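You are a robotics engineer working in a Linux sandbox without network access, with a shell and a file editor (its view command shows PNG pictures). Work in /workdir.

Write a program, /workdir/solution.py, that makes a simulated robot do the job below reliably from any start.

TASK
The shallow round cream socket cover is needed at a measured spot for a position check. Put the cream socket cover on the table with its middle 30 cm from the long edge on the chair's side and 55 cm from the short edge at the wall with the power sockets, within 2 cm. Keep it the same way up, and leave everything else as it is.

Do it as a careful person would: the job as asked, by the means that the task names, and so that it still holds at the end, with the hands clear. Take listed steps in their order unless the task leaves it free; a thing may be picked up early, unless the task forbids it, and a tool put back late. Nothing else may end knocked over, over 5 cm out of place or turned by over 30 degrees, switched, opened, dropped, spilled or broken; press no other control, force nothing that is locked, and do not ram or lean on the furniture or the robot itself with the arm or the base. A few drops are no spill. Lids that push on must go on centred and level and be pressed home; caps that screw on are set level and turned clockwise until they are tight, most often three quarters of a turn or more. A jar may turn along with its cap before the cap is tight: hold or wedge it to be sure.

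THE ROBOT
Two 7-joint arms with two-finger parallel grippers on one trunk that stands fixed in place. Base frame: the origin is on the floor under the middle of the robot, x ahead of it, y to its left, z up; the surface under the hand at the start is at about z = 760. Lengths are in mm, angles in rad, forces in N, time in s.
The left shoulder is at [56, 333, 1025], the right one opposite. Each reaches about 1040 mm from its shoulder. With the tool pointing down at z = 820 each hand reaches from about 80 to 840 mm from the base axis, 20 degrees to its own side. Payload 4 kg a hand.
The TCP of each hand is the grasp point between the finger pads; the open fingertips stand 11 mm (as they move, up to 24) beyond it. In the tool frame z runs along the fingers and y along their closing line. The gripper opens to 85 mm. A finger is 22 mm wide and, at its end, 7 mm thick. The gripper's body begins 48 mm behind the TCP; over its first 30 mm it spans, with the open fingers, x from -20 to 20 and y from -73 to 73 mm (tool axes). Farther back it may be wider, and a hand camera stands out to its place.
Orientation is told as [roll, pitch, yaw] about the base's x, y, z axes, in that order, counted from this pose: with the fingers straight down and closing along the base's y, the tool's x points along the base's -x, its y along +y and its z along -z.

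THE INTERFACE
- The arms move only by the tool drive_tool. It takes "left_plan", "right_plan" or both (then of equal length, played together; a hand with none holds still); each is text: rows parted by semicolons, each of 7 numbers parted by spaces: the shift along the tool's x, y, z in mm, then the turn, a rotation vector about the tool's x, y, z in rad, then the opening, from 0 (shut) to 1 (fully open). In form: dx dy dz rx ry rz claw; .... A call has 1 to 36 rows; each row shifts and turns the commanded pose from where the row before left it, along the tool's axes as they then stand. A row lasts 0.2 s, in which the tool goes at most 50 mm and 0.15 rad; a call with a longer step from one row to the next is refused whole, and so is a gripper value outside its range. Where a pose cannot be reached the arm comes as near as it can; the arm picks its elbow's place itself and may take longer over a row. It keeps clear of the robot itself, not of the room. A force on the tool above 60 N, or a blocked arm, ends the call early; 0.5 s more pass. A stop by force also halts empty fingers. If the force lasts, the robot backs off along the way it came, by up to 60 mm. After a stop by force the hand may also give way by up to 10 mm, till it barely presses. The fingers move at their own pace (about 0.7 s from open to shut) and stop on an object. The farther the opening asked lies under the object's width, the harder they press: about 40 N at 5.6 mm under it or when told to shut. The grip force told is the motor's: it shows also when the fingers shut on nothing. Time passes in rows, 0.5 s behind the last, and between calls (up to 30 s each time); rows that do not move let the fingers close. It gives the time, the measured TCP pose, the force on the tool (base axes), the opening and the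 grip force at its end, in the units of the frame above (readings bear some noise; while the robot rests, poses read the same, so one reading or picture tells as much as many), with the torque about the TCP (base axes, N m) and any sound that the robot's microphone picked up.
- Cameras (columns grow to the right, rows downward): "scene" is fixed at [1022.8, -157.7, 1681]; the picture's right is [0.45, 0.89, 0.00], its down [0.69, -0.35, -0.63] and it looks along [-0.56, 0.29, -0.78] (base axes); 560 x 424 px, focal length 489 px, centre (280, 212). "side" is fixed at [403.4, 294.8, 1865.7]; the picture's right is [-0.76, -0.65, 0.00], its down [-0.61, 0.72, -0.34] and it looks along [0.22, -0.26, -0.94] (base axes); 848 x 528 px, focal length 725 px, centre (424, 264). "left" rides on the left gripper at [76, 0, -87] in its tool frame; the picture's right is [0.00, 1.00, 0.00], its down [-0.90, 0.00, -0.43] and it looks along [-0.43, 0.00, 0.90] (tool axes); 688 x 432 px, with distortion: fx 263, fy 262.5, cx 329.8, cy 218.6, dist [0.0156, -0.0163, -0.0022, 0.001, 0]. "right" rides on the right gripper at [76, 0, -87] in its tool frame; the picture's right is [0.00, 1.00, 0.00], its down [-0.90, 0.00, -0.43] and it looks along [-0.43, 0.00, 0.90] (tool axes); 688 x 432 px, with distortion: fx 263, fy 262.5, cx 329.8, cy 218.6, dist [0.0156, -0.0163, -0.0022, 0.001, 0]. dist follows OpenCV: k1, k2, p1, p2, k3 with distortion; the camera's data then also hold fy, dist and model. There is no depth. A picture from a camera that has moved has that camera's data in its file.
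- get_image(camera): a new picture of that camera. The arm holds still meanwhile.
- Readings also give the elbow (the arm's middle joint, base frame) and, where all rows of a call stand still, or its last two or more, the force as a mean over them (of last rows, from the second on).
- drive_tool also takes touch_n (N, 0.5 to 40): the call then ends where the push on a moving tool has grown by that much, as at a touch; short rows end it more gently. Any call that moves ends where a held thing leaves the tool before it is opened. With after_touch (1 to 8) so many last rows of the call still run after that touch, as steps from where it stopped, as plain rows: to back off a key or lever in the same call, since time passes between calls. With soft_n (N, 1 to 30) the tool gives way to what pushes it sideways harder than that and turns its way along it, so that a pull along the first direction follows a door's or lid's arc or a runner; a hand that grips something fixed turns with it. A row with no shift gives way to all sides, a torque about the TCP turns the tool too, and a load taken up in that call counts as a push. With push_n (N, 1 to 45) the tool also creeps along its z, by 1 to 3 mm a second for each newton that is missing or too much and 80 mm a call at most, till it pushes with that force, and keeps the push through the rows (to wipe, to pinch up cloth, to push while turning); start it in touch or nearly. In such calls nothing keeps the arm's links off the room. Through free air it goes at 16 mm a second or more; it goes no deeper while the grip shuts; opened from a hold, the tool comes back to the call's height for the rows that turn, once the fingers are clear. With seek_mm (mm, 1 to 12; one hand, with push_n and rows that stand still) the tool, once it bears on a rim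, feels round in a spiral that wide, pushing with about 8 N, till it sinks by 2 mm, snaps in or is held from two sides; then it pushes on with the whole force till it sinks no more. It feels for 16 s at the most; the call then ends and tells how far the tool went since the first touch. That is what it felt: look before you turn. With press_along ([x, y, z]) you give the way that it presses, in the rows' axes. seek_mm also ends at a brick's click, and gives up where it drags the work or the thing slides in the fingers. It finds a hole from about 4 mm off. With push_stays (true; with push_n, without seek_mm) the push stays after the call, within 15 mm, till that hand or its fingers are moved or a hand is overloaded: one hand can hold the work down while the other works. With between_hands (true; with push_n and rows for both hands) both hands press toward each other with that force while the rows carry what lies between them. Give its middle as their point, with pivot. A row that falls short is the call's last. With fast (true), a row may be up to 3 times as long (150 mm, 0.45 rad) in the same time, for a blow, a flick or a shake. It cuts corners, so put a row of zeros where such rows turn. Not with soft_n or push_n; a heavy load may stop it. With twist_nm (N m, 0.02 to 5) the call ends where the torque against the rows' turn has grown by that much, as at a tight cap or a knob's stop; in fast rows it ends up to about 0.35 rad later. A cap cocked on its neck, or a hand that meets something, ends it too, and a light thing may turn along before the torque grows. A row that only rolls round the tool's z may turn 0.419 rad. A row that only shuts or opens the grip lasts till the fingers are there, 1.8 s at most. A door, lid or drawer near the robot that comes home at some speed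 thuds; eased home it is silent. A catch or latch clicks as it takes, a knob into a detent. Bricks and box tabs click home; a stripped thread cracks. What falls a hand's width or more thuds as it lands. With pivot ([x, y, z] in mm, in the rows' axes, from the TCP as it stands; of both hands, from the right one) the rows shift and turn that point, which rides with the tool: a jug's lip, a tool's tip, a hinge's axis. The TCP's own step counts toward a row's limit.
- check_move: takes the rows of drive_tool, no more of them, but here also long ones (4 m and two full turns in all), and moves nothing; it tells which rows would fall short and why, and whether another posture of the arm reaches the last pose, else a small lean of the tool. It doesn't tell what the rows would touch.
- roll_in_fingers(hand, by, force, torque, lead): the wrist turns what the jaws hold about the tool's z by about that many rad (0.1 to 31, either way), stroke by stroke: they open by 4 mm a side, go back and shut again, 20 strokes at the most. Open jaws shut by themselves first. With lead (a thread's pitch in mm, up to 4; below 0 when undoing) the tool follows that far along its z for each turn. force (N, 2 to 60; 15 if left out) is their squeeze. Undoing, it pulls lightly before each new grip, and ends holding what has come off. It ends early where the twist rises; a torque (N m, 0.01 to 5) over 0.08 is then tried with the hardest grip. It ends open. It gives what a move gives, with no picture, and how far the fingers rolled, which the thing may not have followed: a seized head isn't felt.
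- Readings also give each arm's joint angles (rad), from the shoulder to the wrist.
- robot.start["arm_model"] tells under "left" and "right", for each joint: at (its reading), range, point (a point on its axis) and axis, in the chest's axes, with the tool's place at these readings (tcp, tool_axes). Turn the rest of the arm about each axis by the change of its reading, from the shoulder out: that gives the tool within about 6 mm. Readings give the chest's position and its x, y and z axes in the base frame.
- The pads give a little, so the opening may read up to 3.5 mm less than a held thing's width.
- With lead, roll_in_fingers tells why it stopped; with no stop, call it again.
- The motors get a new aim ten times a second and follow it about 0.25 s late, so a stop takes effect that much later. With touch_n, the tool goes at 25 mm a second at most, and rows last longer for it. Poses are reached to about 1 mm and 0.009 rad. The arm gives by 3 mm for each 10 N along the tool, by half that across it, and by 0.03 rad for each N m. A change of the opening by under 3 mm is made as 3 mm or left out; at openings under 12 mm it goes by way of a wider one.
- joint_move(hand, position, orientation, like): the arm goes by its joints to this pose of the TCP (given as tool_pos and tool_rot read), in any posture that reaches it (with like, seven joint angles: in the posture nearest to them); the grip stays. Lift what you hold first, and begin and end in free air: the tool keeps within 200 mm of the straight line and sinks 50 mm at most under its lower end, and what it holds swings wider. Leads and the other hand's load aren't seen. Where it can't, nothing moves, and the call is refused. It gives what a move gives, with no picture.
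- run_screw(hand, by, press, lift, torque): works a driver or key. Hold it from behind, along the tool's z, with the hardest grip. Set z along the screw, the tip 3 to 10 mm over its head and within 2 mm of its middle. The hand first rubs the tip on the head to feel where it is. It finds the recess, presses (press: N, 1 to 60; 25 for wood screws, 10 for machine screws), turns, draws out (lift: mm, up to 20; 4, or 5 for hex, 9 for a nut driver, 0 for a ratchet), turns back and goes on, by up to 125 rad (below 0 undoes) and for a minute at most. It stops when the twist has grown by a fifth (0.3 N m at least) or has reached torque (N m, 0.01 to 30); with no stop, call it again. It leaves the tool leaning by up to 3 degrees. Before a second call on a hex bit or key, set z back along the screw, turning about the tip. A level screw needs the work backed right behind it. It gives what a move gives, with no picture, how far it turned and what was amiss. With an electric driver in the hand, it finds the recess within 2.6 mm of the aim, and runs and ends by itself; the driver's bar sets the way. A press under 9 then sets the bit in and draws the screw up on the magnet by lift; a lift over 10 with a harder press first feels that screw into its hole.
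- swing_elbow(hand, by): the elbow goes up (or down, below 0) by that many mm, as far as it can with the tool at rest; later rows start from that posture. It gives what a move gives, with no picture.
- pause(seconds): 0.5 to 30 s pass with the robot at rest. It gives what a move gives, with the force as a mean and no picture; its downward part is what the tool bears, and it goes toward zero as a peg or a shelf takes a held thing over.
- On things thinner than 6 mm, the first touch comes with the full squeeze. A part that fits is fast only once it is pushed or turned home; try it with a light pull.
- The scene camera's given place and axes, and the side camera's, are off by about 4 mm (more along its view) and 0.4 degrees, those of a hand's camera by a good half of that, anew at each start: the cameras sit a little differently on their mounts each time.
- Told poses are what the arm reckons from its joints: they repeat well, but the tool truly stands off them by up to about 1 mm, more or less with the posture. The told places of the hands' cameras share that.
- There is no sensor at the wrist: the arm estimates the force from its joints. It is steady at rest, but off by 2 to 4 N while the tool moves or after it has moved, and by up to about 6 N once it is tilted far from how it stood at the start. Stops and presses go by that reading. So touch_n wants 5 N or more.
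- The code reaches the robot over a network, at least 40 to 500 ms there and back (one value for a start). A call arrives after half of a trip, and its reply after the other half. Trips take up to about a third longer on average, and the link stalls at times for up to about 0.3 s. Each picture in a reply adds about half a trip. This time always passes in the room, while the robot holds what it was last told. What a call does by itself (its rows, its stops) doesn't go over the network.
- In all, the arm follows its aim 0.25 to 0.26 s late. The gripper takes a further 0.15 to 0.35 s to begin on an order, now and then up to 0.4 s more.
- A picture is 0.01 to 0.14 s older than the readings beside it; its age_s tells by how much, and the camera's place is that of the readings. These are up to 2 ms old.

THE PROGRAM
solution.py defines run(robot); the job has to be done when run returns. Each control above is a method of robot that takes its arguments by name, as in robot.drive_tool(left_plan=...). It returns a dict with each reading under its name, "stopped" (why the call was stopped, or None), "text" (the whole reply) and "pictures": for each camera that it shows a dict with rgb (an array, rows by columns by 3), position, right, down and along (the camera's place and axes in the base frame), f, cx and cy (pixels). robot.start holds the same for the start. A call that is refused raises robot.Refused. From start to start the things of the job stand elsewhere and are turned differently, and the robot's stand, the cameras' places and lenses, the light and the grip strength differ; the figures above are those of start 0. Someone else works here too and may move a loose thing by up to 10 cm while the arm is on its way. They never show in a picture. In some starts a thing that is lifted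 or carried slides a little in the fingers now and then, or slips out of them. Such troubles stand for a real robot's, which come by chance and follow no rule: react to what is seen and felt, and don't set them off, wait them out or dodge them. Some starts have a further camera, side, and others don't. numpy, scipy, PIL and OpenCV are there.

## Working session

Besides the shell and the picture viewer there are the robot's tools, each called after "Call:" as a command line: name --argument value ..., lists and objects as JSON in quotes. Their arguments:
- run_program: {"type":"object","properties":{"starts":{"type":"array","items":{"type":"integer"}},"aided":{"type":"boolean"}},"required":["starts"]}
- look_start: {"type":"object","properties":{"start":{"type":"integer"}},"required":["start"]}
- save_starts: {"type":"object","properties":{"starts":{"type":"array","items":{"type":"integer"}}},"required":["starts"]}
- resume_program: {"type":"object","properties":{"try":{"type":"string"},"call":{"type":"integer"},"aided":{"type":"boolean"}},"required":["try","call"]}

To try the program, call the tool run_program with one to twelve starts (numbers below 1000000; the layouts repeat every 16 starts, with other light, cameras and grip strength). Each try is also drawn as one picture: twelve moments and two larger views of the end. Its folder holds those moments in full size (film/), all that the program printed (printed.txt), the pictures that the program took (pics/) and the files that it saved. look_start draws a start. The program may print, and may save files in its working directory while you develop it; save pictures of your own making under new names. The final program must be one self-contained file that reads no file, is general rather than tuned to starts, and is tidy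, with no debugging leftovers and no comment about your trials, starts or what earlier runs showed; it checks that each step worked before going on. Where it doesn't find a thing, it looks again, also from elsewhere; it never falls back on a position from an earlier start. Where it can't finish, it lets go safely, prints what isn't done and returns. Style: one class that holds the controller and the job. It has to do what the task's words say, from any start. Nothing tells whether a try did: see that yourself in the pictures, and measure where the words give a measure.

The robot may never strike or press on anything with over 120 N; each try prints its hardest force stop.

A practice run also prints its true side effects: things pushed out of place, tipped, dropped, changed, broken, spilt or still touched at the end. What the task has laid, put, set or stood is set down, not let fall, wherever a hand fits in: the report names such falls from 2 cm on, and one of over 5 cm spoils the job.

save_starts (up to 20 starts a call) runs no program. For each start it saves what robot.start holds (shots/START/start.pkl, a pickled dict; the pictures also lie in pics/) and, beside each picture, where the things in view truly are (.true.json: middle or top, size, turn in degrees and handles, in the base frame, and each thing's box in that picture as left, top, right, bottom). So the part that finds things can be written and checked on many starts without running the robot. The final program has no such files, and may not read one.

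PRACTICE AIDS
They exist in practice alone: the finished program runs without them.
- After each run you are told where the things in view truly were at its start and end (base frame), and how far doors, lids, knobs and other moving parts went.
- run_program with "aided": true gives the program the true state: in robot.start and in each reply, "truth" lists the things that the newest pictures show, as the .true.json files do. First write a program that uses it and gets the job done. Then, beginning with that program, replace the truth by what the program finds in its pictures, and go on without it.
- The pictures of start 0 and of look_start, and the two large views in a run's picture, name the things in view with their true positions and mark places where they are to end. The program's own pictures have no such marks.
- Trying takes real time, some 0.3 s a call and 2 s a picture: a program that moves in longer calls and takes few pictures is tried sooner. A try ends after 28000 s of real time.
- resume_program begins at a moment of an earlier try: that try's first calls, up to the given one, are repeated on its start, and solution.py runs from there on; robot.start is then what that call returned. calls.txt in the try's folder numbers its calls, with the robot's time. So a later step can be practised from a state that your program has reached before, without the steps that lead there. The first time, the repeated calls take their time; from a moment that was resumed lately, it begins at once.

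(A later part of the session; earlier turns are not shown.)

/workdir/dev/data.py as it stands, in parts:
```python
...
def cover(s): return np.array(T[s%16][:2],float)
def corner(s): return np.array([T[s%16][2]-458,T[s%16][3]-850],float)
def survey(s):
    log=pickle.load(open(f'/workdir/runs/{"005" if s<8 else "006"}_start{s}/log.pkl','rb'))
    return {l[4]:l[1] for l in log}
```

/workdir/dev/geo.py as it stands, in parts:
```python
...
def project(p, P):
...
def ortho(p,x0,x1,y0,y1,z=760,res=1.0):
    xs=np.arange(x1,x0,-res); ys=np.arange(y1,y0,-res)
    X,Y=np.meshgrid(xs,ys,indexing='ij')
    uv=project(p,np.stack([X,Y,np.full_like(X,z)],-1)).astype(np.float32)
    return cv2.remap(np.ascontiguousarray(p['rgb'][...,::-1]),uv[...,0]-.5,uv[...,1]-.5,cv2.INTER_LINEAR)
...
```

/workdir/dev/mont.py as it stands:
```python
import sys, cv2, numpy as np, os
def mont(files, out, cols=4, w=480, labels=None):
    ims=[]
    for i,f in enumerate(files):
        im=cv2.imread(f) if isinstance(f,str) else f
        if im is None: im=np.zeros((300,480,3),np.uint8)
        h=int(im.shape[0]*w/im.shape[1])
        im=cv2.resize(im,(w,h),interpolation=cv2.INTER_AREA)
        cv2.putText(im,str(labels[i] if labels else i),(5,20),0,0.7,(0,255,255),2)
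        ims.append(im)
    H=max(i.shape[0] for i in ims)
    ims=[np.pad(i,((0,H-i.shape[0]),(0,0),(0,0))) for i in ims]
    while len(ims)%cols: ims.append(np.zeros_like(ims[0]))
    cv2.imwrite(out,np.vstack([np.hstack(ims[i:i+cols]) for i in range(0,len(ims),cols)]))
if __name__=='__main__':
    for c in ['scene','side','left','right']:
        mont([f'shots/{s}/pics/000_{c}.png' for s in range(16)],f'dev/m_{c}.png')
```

View /workdir/dev/o.png

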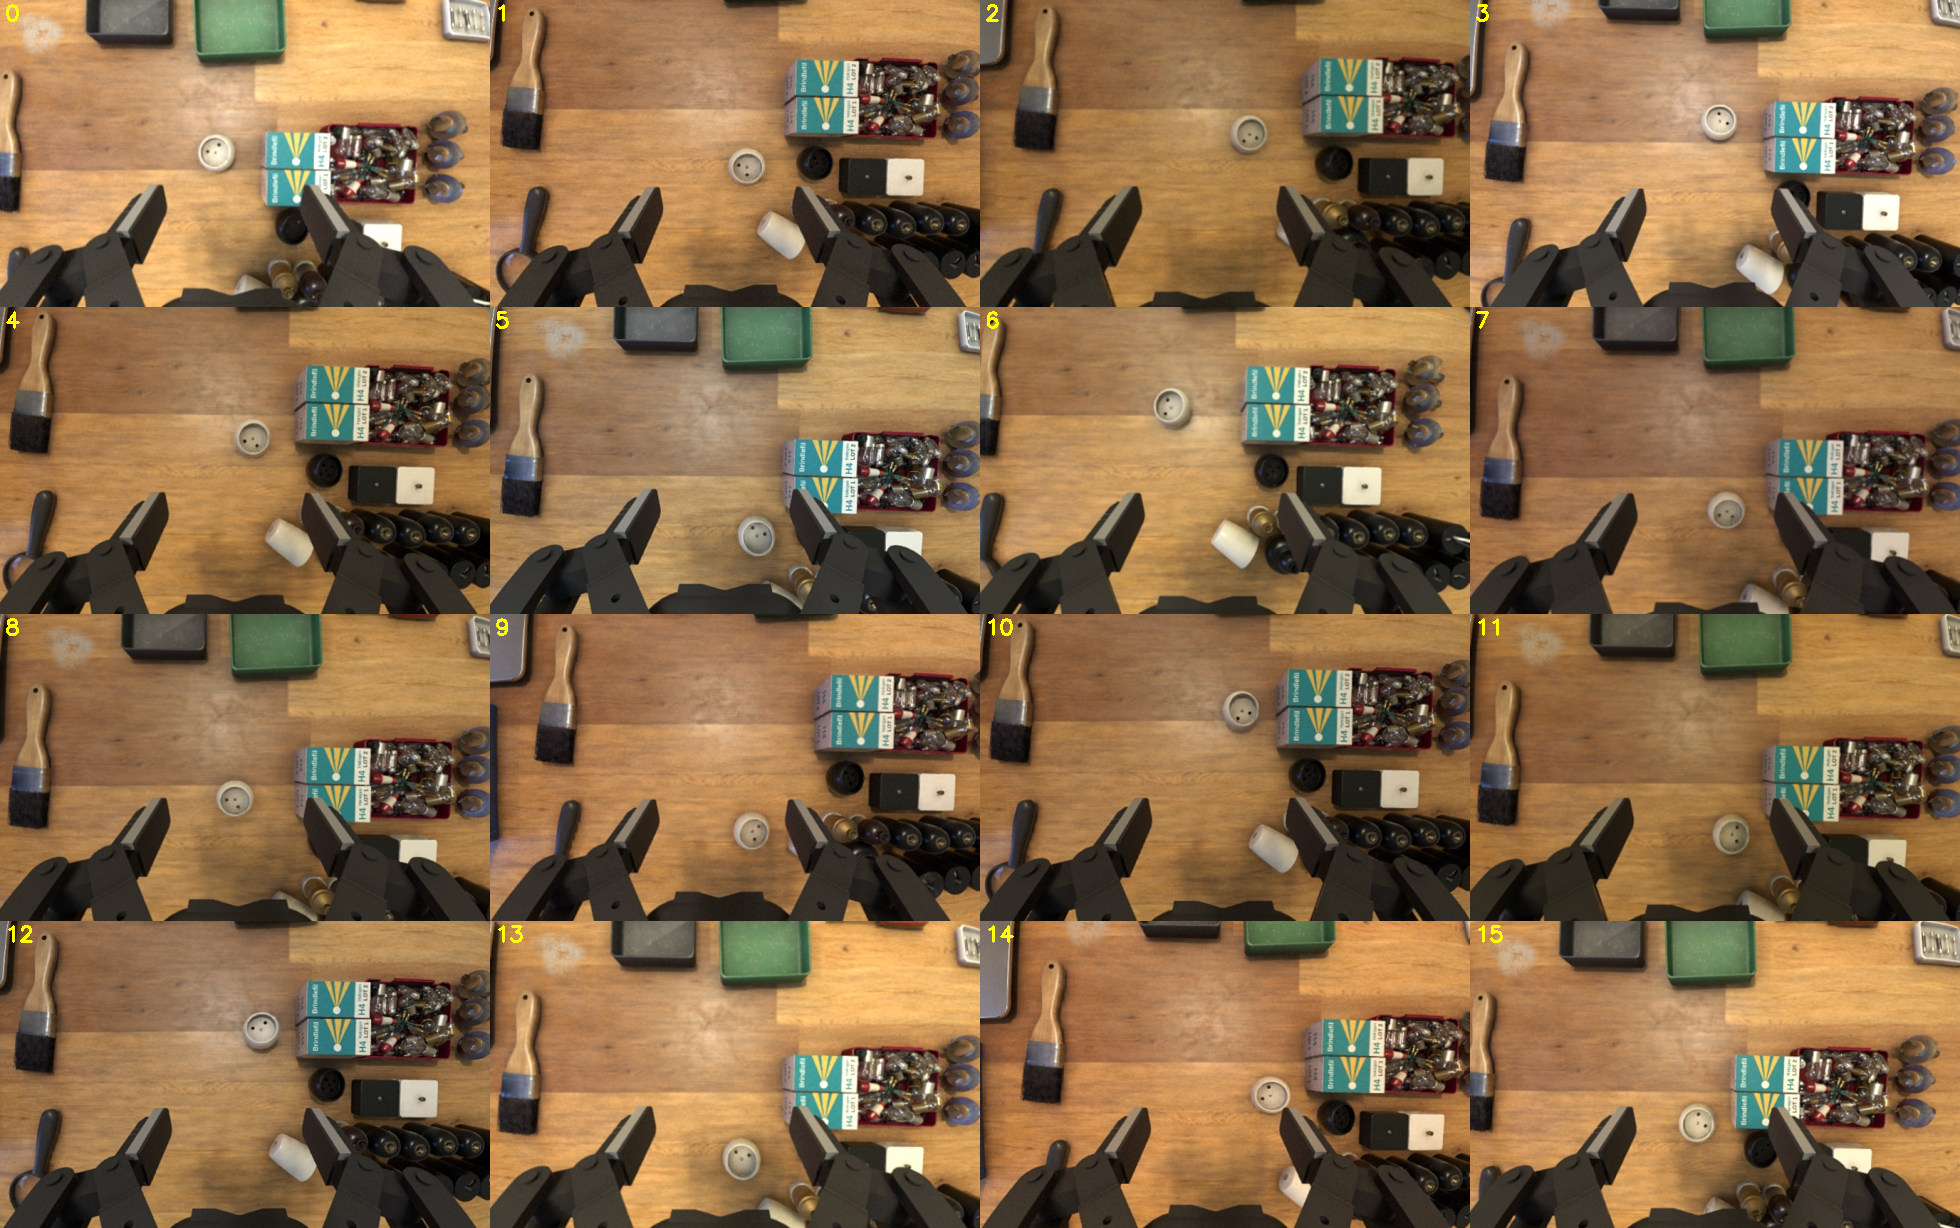

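```bash
cd /workdir/dev; python3 -c "
from geo import *; from data import *
rows=[]
for s in (0,2,5,7,9,10,11,14):
    S=survey(s); c=cover(s); r=[]
    for k in ('L0','L1','L2','L3','L4','L5'):
        im=ortho(S[k],c[0]-45,c[0]+45,c[1]-45,c[1]+45,z=790,res=.4)
        r.append(im[:225,:225])
    rows.append(np.hstack(r))
log=pickle.load(open('../runs/004_start0/log.pkl','rb'))
r=[]
for i,c in ((11,(762,316)),(12,(762,316)),(13,(762,316)),(18,(422,1)),(30,(422,1)),(31,(422,1))):
    im=ortho(log[i][1],c[0]-45,c[0]+45,c[1]-45,c[1]+45,z=790,res=.4)[:225,:225].copy(); r.append(im)
    if i in(13,18): 
        for R in (20,23,28.5): cv2.ellipse(im,(112,112),(int(R/.4),)*2,0,0,60,(0,0,255),1)
rows.append(np.hstack(r))
cv2.imwrite('o.png',np.vstack(rows))
"
```

```text
(no output)
```

View /workdir/dev/o.png

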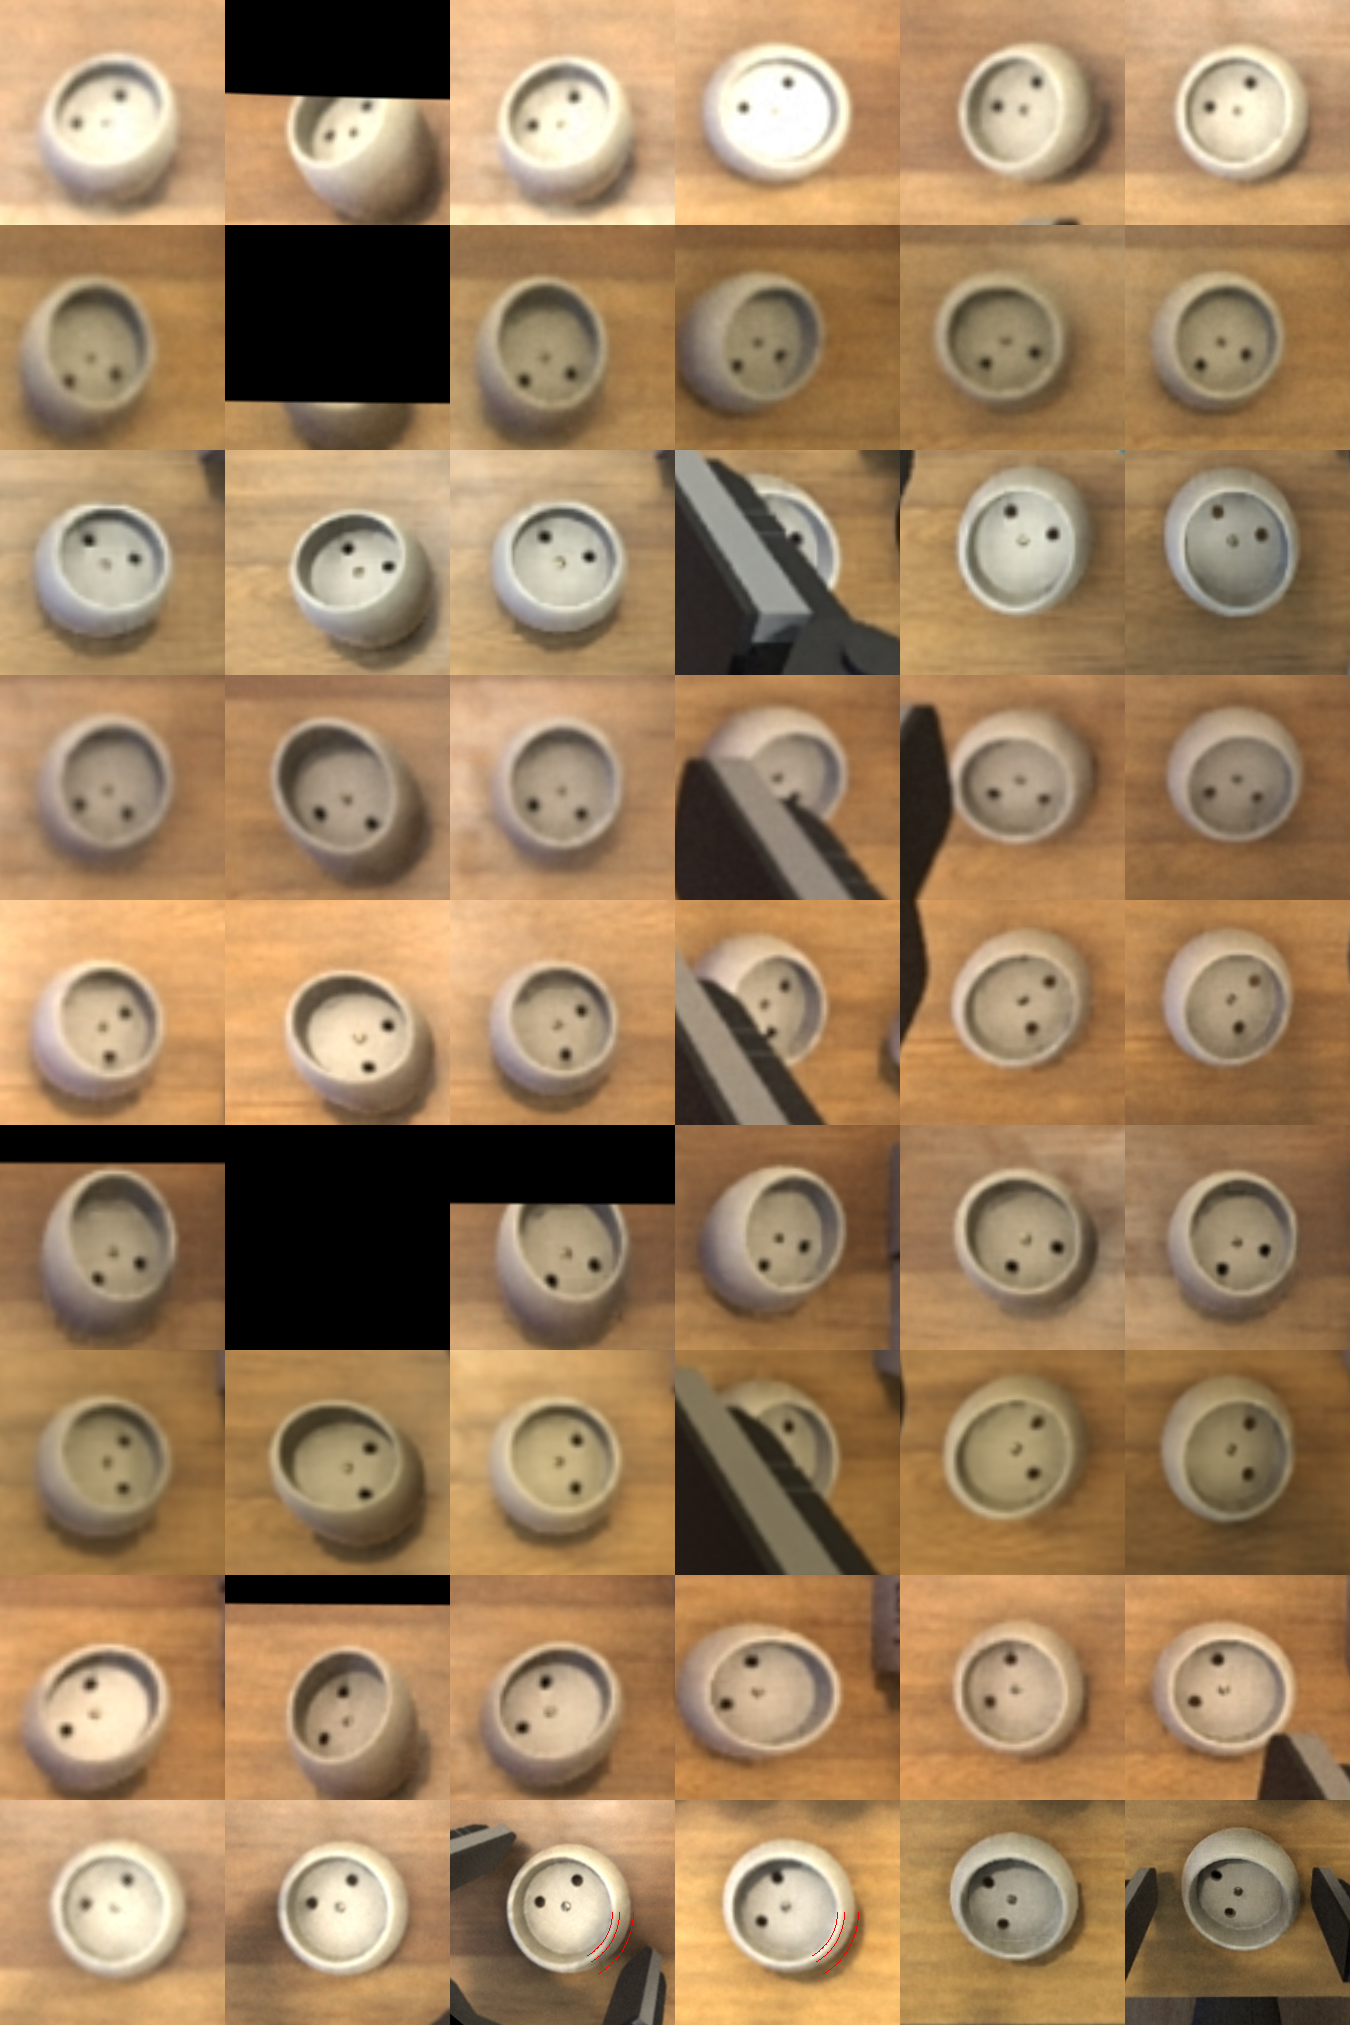

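```bash
cd /workdir/dev; python3 -c "
from geo import *; from data import *
cr=[]
for s,c in ((1,'scene'),(5,'scene'),(6,'scene'),(11,'scene'),(4,'scene'),(1,'left'),(7,'left'),(10,'left')):
    p=pickle.load(open(f'../shots/{s}/start.pkl','rb'))['pictures'][c]
    P=np.array([*cover(s),775]); u,v=project(p,P).astype(int)
    d=P-p['position']; print(s,np.degrees(np.arctan2(-d[2],np.hypot(*d[:2]))).round())
    cr.append(cv2.resize(p['rgb'][v-32:v+32,u-32:u+32,::-1],(448,448),interpolation=cv2.INTER_CUBIC))
cv2.imwrite('c.png',np.vstack([np.hstack(cr[:4]),np.hstack(cr[4:])]))
"
```

```text
1 40.0
5 32.0
6 39.0
11 47.0
4 44.0
1 42.0
7 48.0
10 37.0
```

View /workdir/dev/c.png

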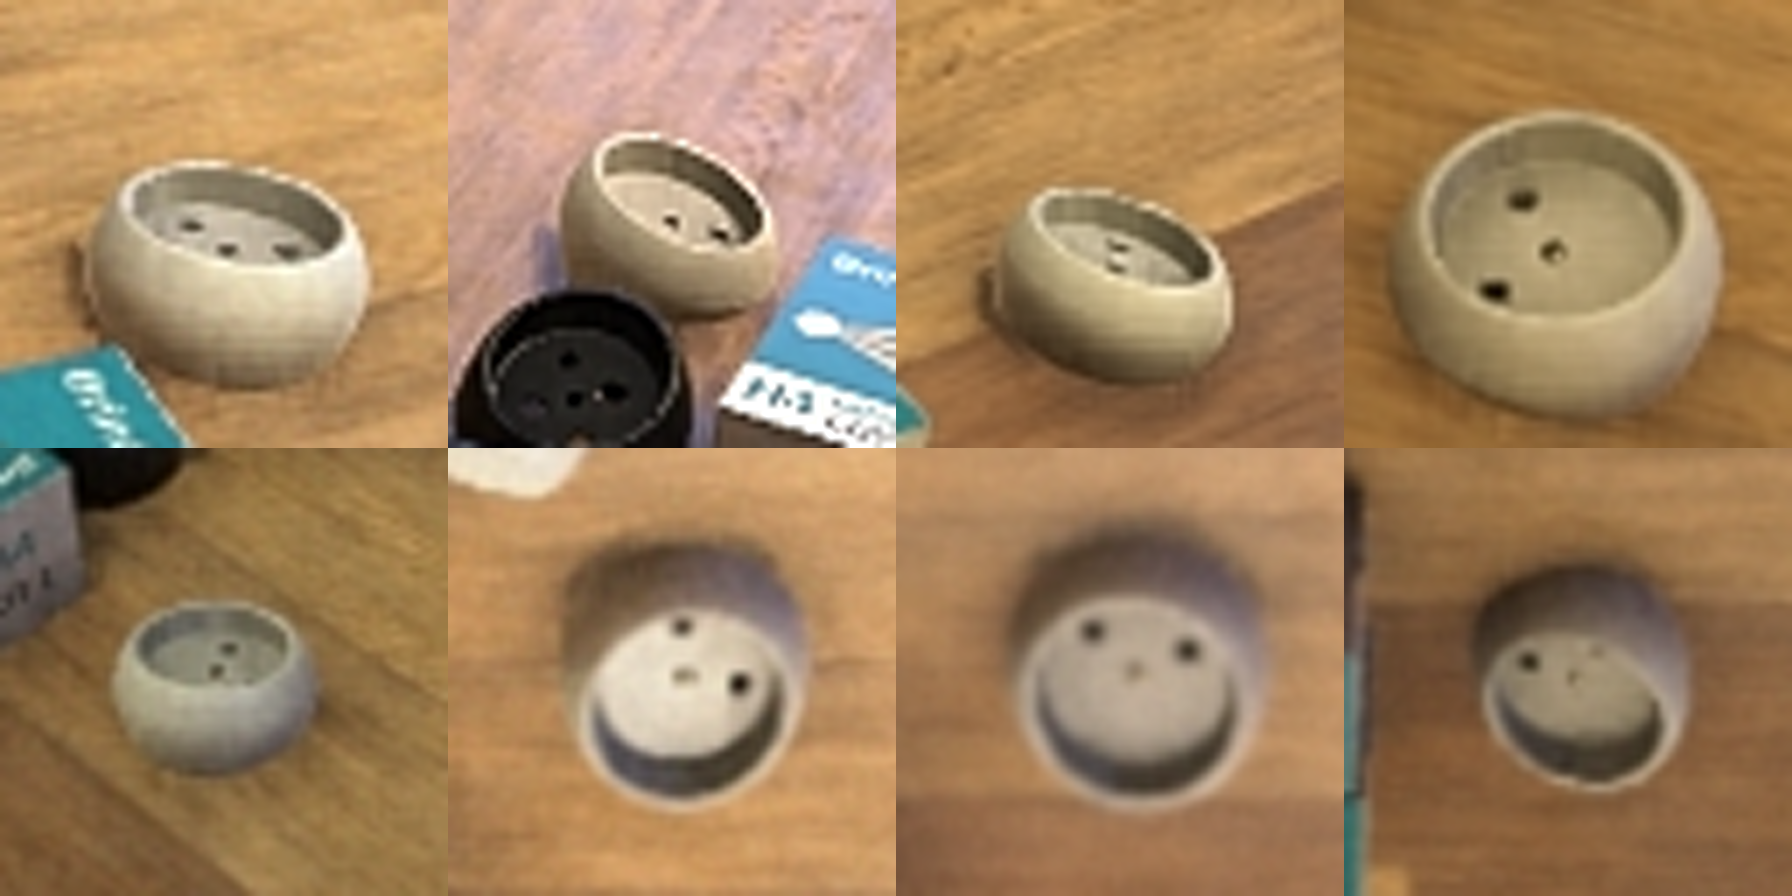

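```bash
cd /workdir/dev; cat > vis.py <<'E'
import cv2, numpy as np
from scipy import ndimage
TABLE=760.
RADIUS=28.5; WAIST=12.
PROFILE=np.array([(3,25.5),(7,27.7),(12,28.5),(17,27.7),(22,25.5),(26,23)])

def project(pic, points):
    d=np.asarray(points,float)-pic['position']
    depth=d@pic['along']
    depth=np.where(depth>1,depth,np.nan)
    x,y=d@pic['right']/depth,d@pic['down']/depth
    k1,k2,p1,p2,k3=pic.get('dist',[0]*5)
    r2=x*x+y*y
    gain=np.where(r2<3,1+r2*(k1+r2*(k2+r2*k3)),np.nan)
    u=pic['cx']+pic['f']*(x*gain+2*p1*x*y+p2*(r2+2*x*x))
    v=pic['cy']+pic.get('fy',pic['f'])*(y*gain+p1*(r2+2*y*y)+2*p2*x*y)
    return np.nan_to_num(u-.5,nan=-9).astype(np.float32),np.nan_to_num(v-.5,nan=-9).astype(np.float32)

def sample(pic,layer,xy,z,outside=0.):
    pts=np.concatenate([xy,np.broadcast_to(z,xy.shape[:-1])[...,None]],-1)
    return cv2.remap(pic[layer],*project(pic,pts),cv2.INTER_LINEAR,borderValue=outside)

def lattice(lo,hi,step):
    return np.stack(np.meshgrid(np.arange(lo[0],hi[0],step),np.arange(lo[1],hi[1],step),indexing='ij'),-1)

def analyse(pic):
    pic=dict(pic)
    r,g,b=cv2.split(cv2.GaussianBlur(pic['rgb'].astype(np.float32),(0,0),.8)+4)
    warmth,redness=np.log(r/b),np.log(r/g)
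    likely=(warmth>.45)&(redness>.15)&(redness<.55)&(r>80)
    if likely.sum()<500: likely=r>0
    warmth,redness=warmth-np.median(warmth[likely]),redness-np.median(redness[likely])
    light=g/np.median(g[likely])
    wood=(warmth>-.27)&(warmth<.6)&(np.abs(redness-.2*warmth)<.13)&(light>.42)
    wood=cv2.morphologyEx(wood.astype(np.uint8),cv2.MORPH_OPEN,cv2.getStructuringElement(cv2.MORPH_ELLIPSE,(7,7)))
    pale=np.clip((-warmth-.15)/.25,0,1)*np.clip((light-.4)/.15,0,1)*(warmth>-1.1)*(redness>-.45)
    pic.update(wood=wood.astype(np.float32),pale=pale.astype(np.float32),warmth=warmth,grey=np.log(pic['rgb'].astype(np.float32).mean(2)+4))
    return pic

def outline(pic,xy,level,normals):
    eye=pic['position']
    scale=(eye[2]-level-WAIST)/(eye[2]-level-PROFILE[:,0])
    centres=eye[:2]+np.outer(scale,xy-eye[:2])
    best=np.argmax(normals@centres.T+PROFILE[:,1]*scale,1)
    return centres[best]+normals*(PROFILE[:,1]*scale)[best,None]

def fit_outline(pic,xy,level=TABLE):
    a=np.linspace(0,2*np.pi,72,endpoint=False); n=np.stack([np.cos(a),np.sin(a)],1)
    for reach in (8,5,4):
        off=np.arange(-reach-1.5,reach+1.6,.5)
        rays=outline(pic,xy,level,n)[:,None]+off[:,None]*n[:,None]
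        pr=sample(pic,'warmth',rays,level+WAIST,np.nan)
        step=np.nan_to_num(pr[:,6:]-pr[:,:-6])
        miss,clear=off[3:-3][step.argmax(1)],step.max(1)>.1
        if clear.sum()<20: return xy,0.,0
        A=np.c_[n,np.ones(len(n))]; w=clear*1.
        for _ in range(6):
            sol=np.linalg.lstsq(A*w[:,None],miss*w,rcond=None)[0]
            err=miss-A@sol; w=clear/np.sqrt(1+err**2)
        xy=xy+sol[:2]
    return xy,np.mean(clear&(np.abs(err)<1.5)),sol[2]

def holes(pic,xy,level=TABLE):
    g=sample(pic,'grey',lattice(xy-24,xy+24.1,1),level+19)
    ring=np.zeros((11,11),np.uint8); cv2.circle(ring,(5,5),4,1)
    dark=cv2.erode(g,ring)-cv2.GaussianBlur(g,(0,0),.7)
    a=np.radians(np.arange(0,360,6)); best=0
    d=cv2.dilate(dark,np.ones((5,5),np.uint8))
    at=lambda a:d[np.rint(24+12.5*np.cos(a)).astype(int),np.rint(24+12.5*np.sin(a)).astype(int)]
    return np.minimum(at(a-.93),at(a+.93)).max()

def candidates(pic,lo,hi,level=TABLE):
    grid=lattice(lo,hi,2.)
    pale=sample(pic,'pale',grid,level+WAIST)
    r=np.hypot(*np.mgrid[-42:43:2,-42:43:2])
    disc,ring=r<24,(r>34)&(r<42)
    score=cv2.filter2D(pale,-1,disc/disc.sum()-ring/ring.sum())
    peaks=(score>.4)&(score==ndimage.maximum_filter(score,15))
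    return grid[peaks],score[peaks]
E
cat > t1.py <<'E'
from vis import *; from data import *
from mont import mont
tr=[];fa=[];ims=[]
for s in range(16):
    c=cover(s)
    for k,p in survey(s).items():
        p=analyse(p)
        if (s,k) in ((0,'L0'),(5,'L5'),(7,'L3'),(11,'L2'),(2,'R0'),(10,'R1'),(13,'L1'),(3,'R3'),(14,'L4')):
            im=p['rgb'][...,::-1].copy(); im[p['wood']>0]//=3; im[...,0]=np.maximum(im[...,0],p['pale']*255); ims.append(im)
        xy,sc=candidates(p,(300,-850),(1150,850))
        hit=False
        for q,v in zip(xy,sc):
            q2,rd,dr=fit_outline(p,q); h=holes(p,q2)
            ob=np.degrees(np.arctan2(np.linalg.norm(q2-p['position'][:2]),p['position'][2]-772))
            if np.linalg.norm(q-c)<15: tr.append((s,k,v,rd,dr,h,*(q2-c),ob)); hit=True
            else: fa.append((s,k,v,rd,dr,h,*(q2-corner(s)),ob))
        if not hit and k in('L0','L2','L4','L5'): print('miss',s,k)
mont(ims,'o.png',cols=3,w=660)
np.set_printoptions(precision=2,suppress=True,linewidth=150)
A=np.array([t[2:] for t in tr]); print(len(A)); print(np.percentile(A[A[:,-1]<35],[0,5,50,95,100],axis=0))
for t in tr:
    if (t[3]<.7 or t[5]<.15) and t[-1]<42: print('weak',t[:2],np.array(t[2:]))
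print(len(fa))
for t in sorted(fa,key=lambda t:-t[3])[:8]: print('false',t[:2],np.array(t[2:]))
for t in sorted([t for t in fa if t[3]>.4],key=lambda t:-t[5])[:10]: print('falseH',t[:2],np.array(t[2:]))
E
time python3 t1.py
```

```text
miss 15 L2
miss 15 L4
95
[[ 0.41  0.39 -1.84 -0.06 -9.86 -5.28  5.51]
 [ 0.59  0.57 -1.18 -0.05 -5.34 -1.99  9.04]
 [ 0.88  0.86  0.03  0.44  0.25  0.65 22.36]
 [ 1.    1.    1.52  1.14  5.7   5.62 32.66]
 [ 1.    1.    3.7   1.68  6.93  9.1  34.71]]
weak (0, 'L2') [ 0.52  0.68  0.52  0.57  1.37  0.49 26.36]
weak (0, 'L4') [ 0.95  0.65  0.38  0.57 -0.06  0.96 24.31]
weak (1, 'L0') [ 0.87  0.64  0.25 -0.04 -0.66  0.86 26.93]
weak (1, 'L1') [ 0.79  0.43  0.42 -0.04 -2.11 -0.7  40.15]
weak (1, 'L2') [ 0.68  0.71 -0.02 -0.03 -1.07  0.64 23.77]
weak (2, 'L0') [ 0.89  0.74 -0.07 -0.05  3.99  6.3  32.63]
weak (2, 'L2') [ 0.75  0.75 -0.56 -0.05  4.96  6.55 31.45]
weak (2, 'L4') [ 0.83  0.75 -0.61 -0.06  1.16  9.1  12.98]
weak (3, 'L2') [ 0.73  0.67 -0.53  0.58 -9.15 -2.1  31.91]
weak (3, 'L4') [ 0.73  0.61 -1.03 -0.01 -5.57 -5.28 17.62]
weak (4, 'L0') [ 0.79  0.67 -0.18 -0.05  5.25 -0.99 32.17]
weak (4, 'L2') [ 0.63  0.76 -1.47 -0.04  6.93 -0.24 31.37]
weak (4, 'L4') [ 0.8   0.78 -1.24 -0.04  2.8   3.11 16.33]
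weak (5, 'L1') [ 0.74  0.68 -1.84 -0.    1.08  0.03 30.43]
weak (5, 'L3') [ 0.66  0.39  3.7   0.   -0.86  3.02 31.68]
weak (5, 'L4') [ 0.99  0.99  1.11  0.14  2.46 -1.03 23.62]
weak (5, 'L5') [ 0.99  0.97  1.28 -0.03  1.76 -0.34 23.68]
weak (6, 'L0') [ 0.72  0.71  1.37 -0.03  2.98  1.75 35.19]
weak (6, 'L2') [ 0.71  0.46  1.09  0.38  2.31  2.04 36.96]
weak (6, 'L4') [ 0.96  0.6   0.88  0.68  1.93  3.22 31.83]
weak (6, 'L5') [ 0.68  0.54  0.71  1.01  1.64  2.19 20.1 ]
weak (7, 'L0') [ 0.82  0.81  0.39 -0.05  6.4  -0.44 21.48]
weak (7, 'L1') [ 0.74  0.62 -2.45 -0.01  9.96  9.2  37.04]
weak (7, 'L2') [ 0.59  0.81 -0.31 -0.04  5.63  1.02 16.49]
weak (7, 'L3') [ 0.89  0.62  0.21 -0.    2.91 -3.01 28.04]
weak (8, 'L0') [ 0.63  0.74 -0.55 -0.02  5.89 -1.01 23.11]
weak (8, 'L1') [ 0.84  0.62  0.08 -0.03  6.54  1.87 40.72]
weak (8, 'L2') [ 0.41  0.75 -1.33 -0.05  6.24  0.08 20.39]
weak (8, 'L4') [ 0.78  0.56 -0.37 -0.02  1.6   0.95 22.21]
weak (9, 'L1') [ 0.89  0.69 -1.15 -0.03 -2.35  1.67 32.73]
weak (9, 'L3') [ 0.67  0.62 -0.15  0.1  -0.02  4.04 29.46]
weak (10, 'L0') [ 0.9   0.74  1.02  0.02  6.54 -1.66 37.14]
weak (10, 'L2') [ 0.88  0.46  0.25 -0.    4.79 -1.62 36.9 ]
weak (10, 'L4') [ 0.58  0.86 -1.12 -0.03  5.18  2.42 19.42]
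weak (10, 'L5') [ 0.76  0.81 -0.36  0.15  4.74  0.08 18.58]
weak (11, 'L1') [ 0.83  0.75 -0.07 -0.    4.84  6.44 33.22]
weak (11, 'L3') [ 0.67  0.49  0.71  0.    0.22  0.05 30.52]
weak (11, 'L4') [ 0.98  0.89  1.54 -0.04  0.18  3.35 22.51]
weak (12, 'L0') [ 0.87  0.69  0.88  0.66 -3.76 -2.67 35.16]
weak (12, 'L2') [ 0.73  0.68  0.26  1.39 -3.86 -1.67 34.71]
weak (12, 'L3') [ 0.99  0.92  1.2  -0.02 -2.34 -1.34 29.49]
weak (12, 'L4') [ 0.56  0.57 -0.39  1.68 -1.87 -1.54 17.06]
weak (13, 'L1') [ 0.88  0.64 -0.63  0.67 -1.75  3.3  31.83]
weak (13, 'L4') [ 0.99  0.9   1.51 -0.04 -3.07  3.26 27.48]
weak (13, 'L5') [ 0.98  0.97  1.99 -0.06 -3.09  1.94 24.92]
weak (14, 'L1') [ 0.63  0.57  0.78  1.08 -4.38 -1.96 35.79]
weak (14, 'L3') [ 0.96  0.85  1.88 -0.02 -2.36  1.4  33.19]
weak (15, 'L0') [ 0.61  0.67 -1.02  0.62 -1.09  1.11 19.13]
weak (15, 'L1') [ 0.89  0.71 -1.16 -0.01 -1.7   2.95 38.88]
weak (15, 'L3') [ 0.73  0.75  0.26 -0.   -1.9   1.92 22.58]
2892
false (15, 'R4') [  0.63   0.89  -3.99  -0.01 210.77 714.03  12.44]
false (1, 'R0') [  0.76   0.88   3.81  -0.03 381.87 322.06  36.31]
false (0, 'R4') [  0.59   0.86  -4.    -0.   210.47 716.84  12.93]
false (6, 'L1') [  0.44   0.86  -3.89  -0.01 176.56 811.67  21.  ]
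false (9, 'R4') [  0.76   0.86  -3.93   0.   172.86 872.89  25.52]
false (3, 'R4') [  0.58   0.85  -3.82  -0.   159.15 779.17  14.16]
false (4, 'R0') [  0.79   0.85   3.8   -0.03 380.23 325.24  36.25]
false (9, 'R4') [  0.57   0.85  -3.92  -0.   177.58 774.68  20.69]
falseH (8, 'R0') [  0.71   0.42  -3.24   0.9  295.35 948.92  51.65]
falseH (9, 'R2') [  0.57   0.49  -3.44   0.53 175.25 778.07  39.82]
falseH (12, 'R0') [  0.81   0.4   -2.27   0.41 290.24 928.5   52.06]
falseH (10, 'L3') [  0.41   0.44  -3.63   0.37 346.23 784.34  51.07]
falseH (11, 'R0') [  0.67   0.4   -2.29   0.29 292.72 925.    50.3 ]
falseH (13, 'R0') [  0.7    0.4   -2.57   0.23 290.2  930.68  50.64]
falseH (12, 'L3') [  0.42   0.43  -0.85   0.19 411.59 767.93  52.81]
falseH (14, 'L5') [  0.64   0.43   2.16   0.18 410.82 863.89  42.31]
falseH (1, 'L4') [  0.46   0.51   3.13   0.16 356.9  889.5   12.91]
falseH (8, 'L1') [  0.42   0.43  -0.2    0.16 367.97 786.66  35.57]
real	0m10.336s
user	0m9.321s
sys	0m1.313s
```

View /workdir/dev/o.png

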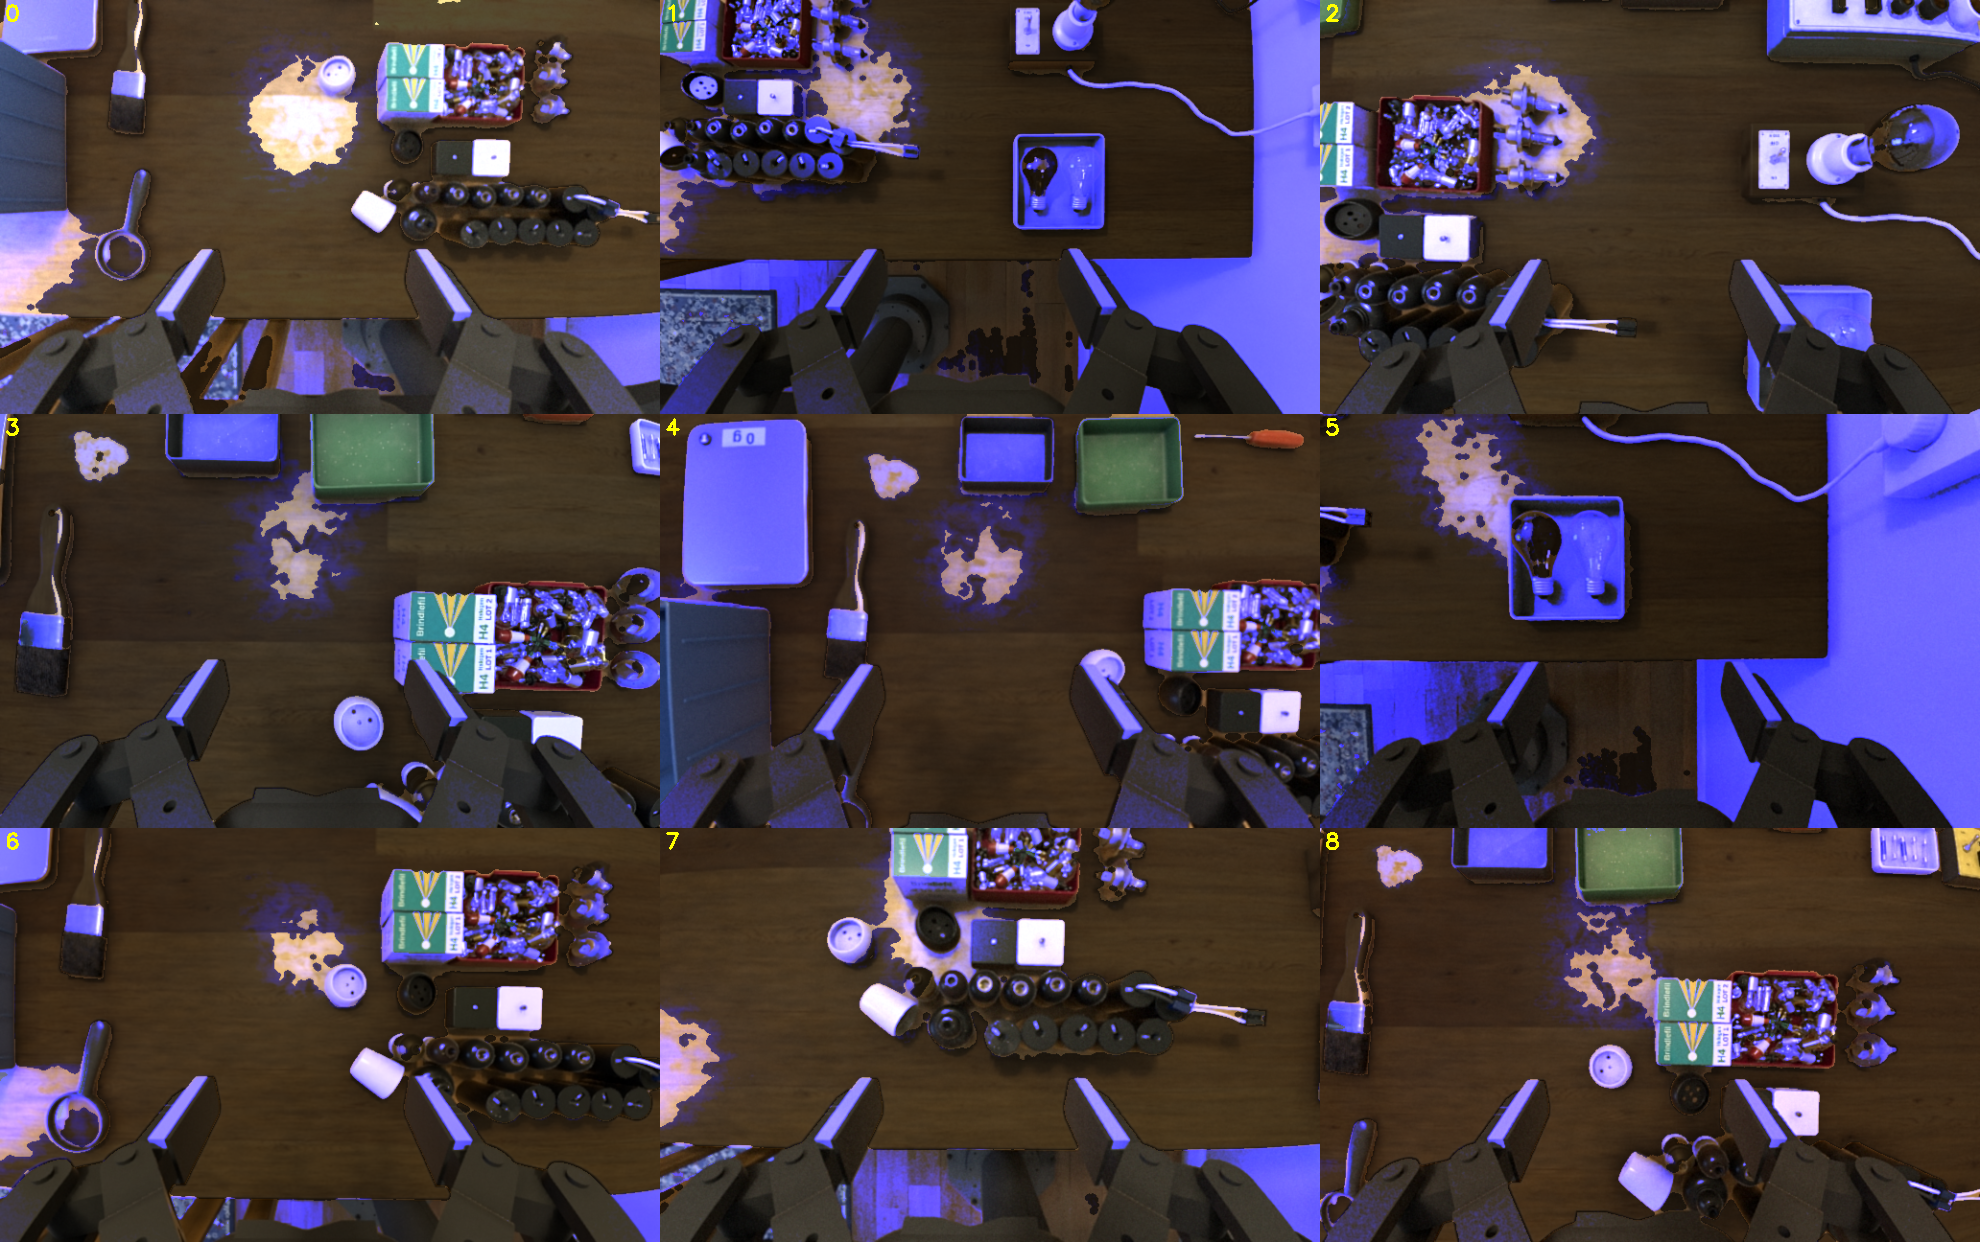

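```bash
cd /workdir/dev; cat > t2.py <<'E'
from vis import *; from data import *; import geo
from scipy.optimize import least_squares
def dots(g,s=1.6):
    xx=ndimage.gaussian_filter(g,s,order=(2,0)); yy=ndimage.gaussian_filter(g,s,order=(0,2)); xy=ndimage.gaussian_filter(g,s,order=(1,1))
    return s*s*((xx+yy)/2-np.hypot((xx-yy)/2,xy))
np.set_printoptions(precision=1,suppress=True,linewidth=150)
for s in (0,1,3,6,9,12,14):
    obs=[[],[]]; cs=[]; ref=None
    for k in ('L5','L0','L2','L4','L3'):
        p=analyse(survey(s)[k]); c,rd,dr=fit_outline(p,cover(s))
        G=lattice(c-22,c+22.1,.5); D=dots(sample(p,'grey',G,779),3.2)
        D[np.linalg.norm(G-c,axis=-1)>20]=0
        pk=np.argwhere((D==ndimage.maximum_filter(D,11))); pk=sorted(pk,key=lambda i:-D[tuple(i)])[:2]
        P=np.array([G[tuple(i)] for i in pk])
        if not 17<np.linalg.norm(P[0]-P[1])<25 or rd<.6: continue
        if ref is None: ref=P
        if np.linalg.norm(P[0]-ref[0])>np.linalg.norm(P[0]-ref[1]): P=P[::-1]
        off=cover(s)-c
        for j in (0,1):
            obs[j].append((p['position']+[*off,0],np.array([*(P[j]+off),779])))
        cs.append(round(float(D[tuple(pk[1])]),2))
    out=[]
    for o in obs:
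        A=np.zeros((3,3));b=np.zeros(3)
        for e,q in o:
            d=(q-e)/np.linalg.norm(q-e); M=np.eye(3)-np.outer(d,d); A+=M;b+=M@e
        out.append(np.linalg.solve(A,b)-[*cover(s),760])
    out=np.array(out); print(s,out.ravel(),'r',np.linalg.norm(out[:,:2],axis=1),'sep',np.linalg.norm(out[0]-out[1]).round(1),cs)
E
python3 t2.py
```

```text
0 [12.4 -4.3 16.1  2.3 13.4 12.7] r [13.1 13.6] sep 20.7 [0.29, 0.17, 0.23, 0.24, 0.26]
1 [  1.6  12.2  13.  -13.7  -0.9  10.5] r [12.3 13.8] sep 20.3 [0.36, 0.33, 0.42, 0.46, 0.36]
3 [ -1.6 -13.   15.1  13.9  -0.5  12.3] r [13.1 13.9] sep 20.2 [0.45, 0.18, 0.28, 0.42, 0.29]
6 [-9.2 10.9 12.9 10.9  6.6 15.8] r [14.3 12.8] sep 20.8 [0.23, 0.29, 0.33]
9 [-11.7  -4.8  15.2   7.  -12.   12.2] r [12.7 13.9] sep 20.3 [0.2, 0.25, 0.35, 0.31, 0.18]
12 [ 3.5 13.4 14.1 11.2 -5.4 16.5] r [13.9 12.5] sep 20.5 [0.71, 0.39, 0.48, 0.65]
14 [12.3  2.9 14.8 -5.6 12.1 12.1] r [12.6 13.3] sep 20.3 [0.37, 0.34, 0.47, 0.31, 0.43]
```

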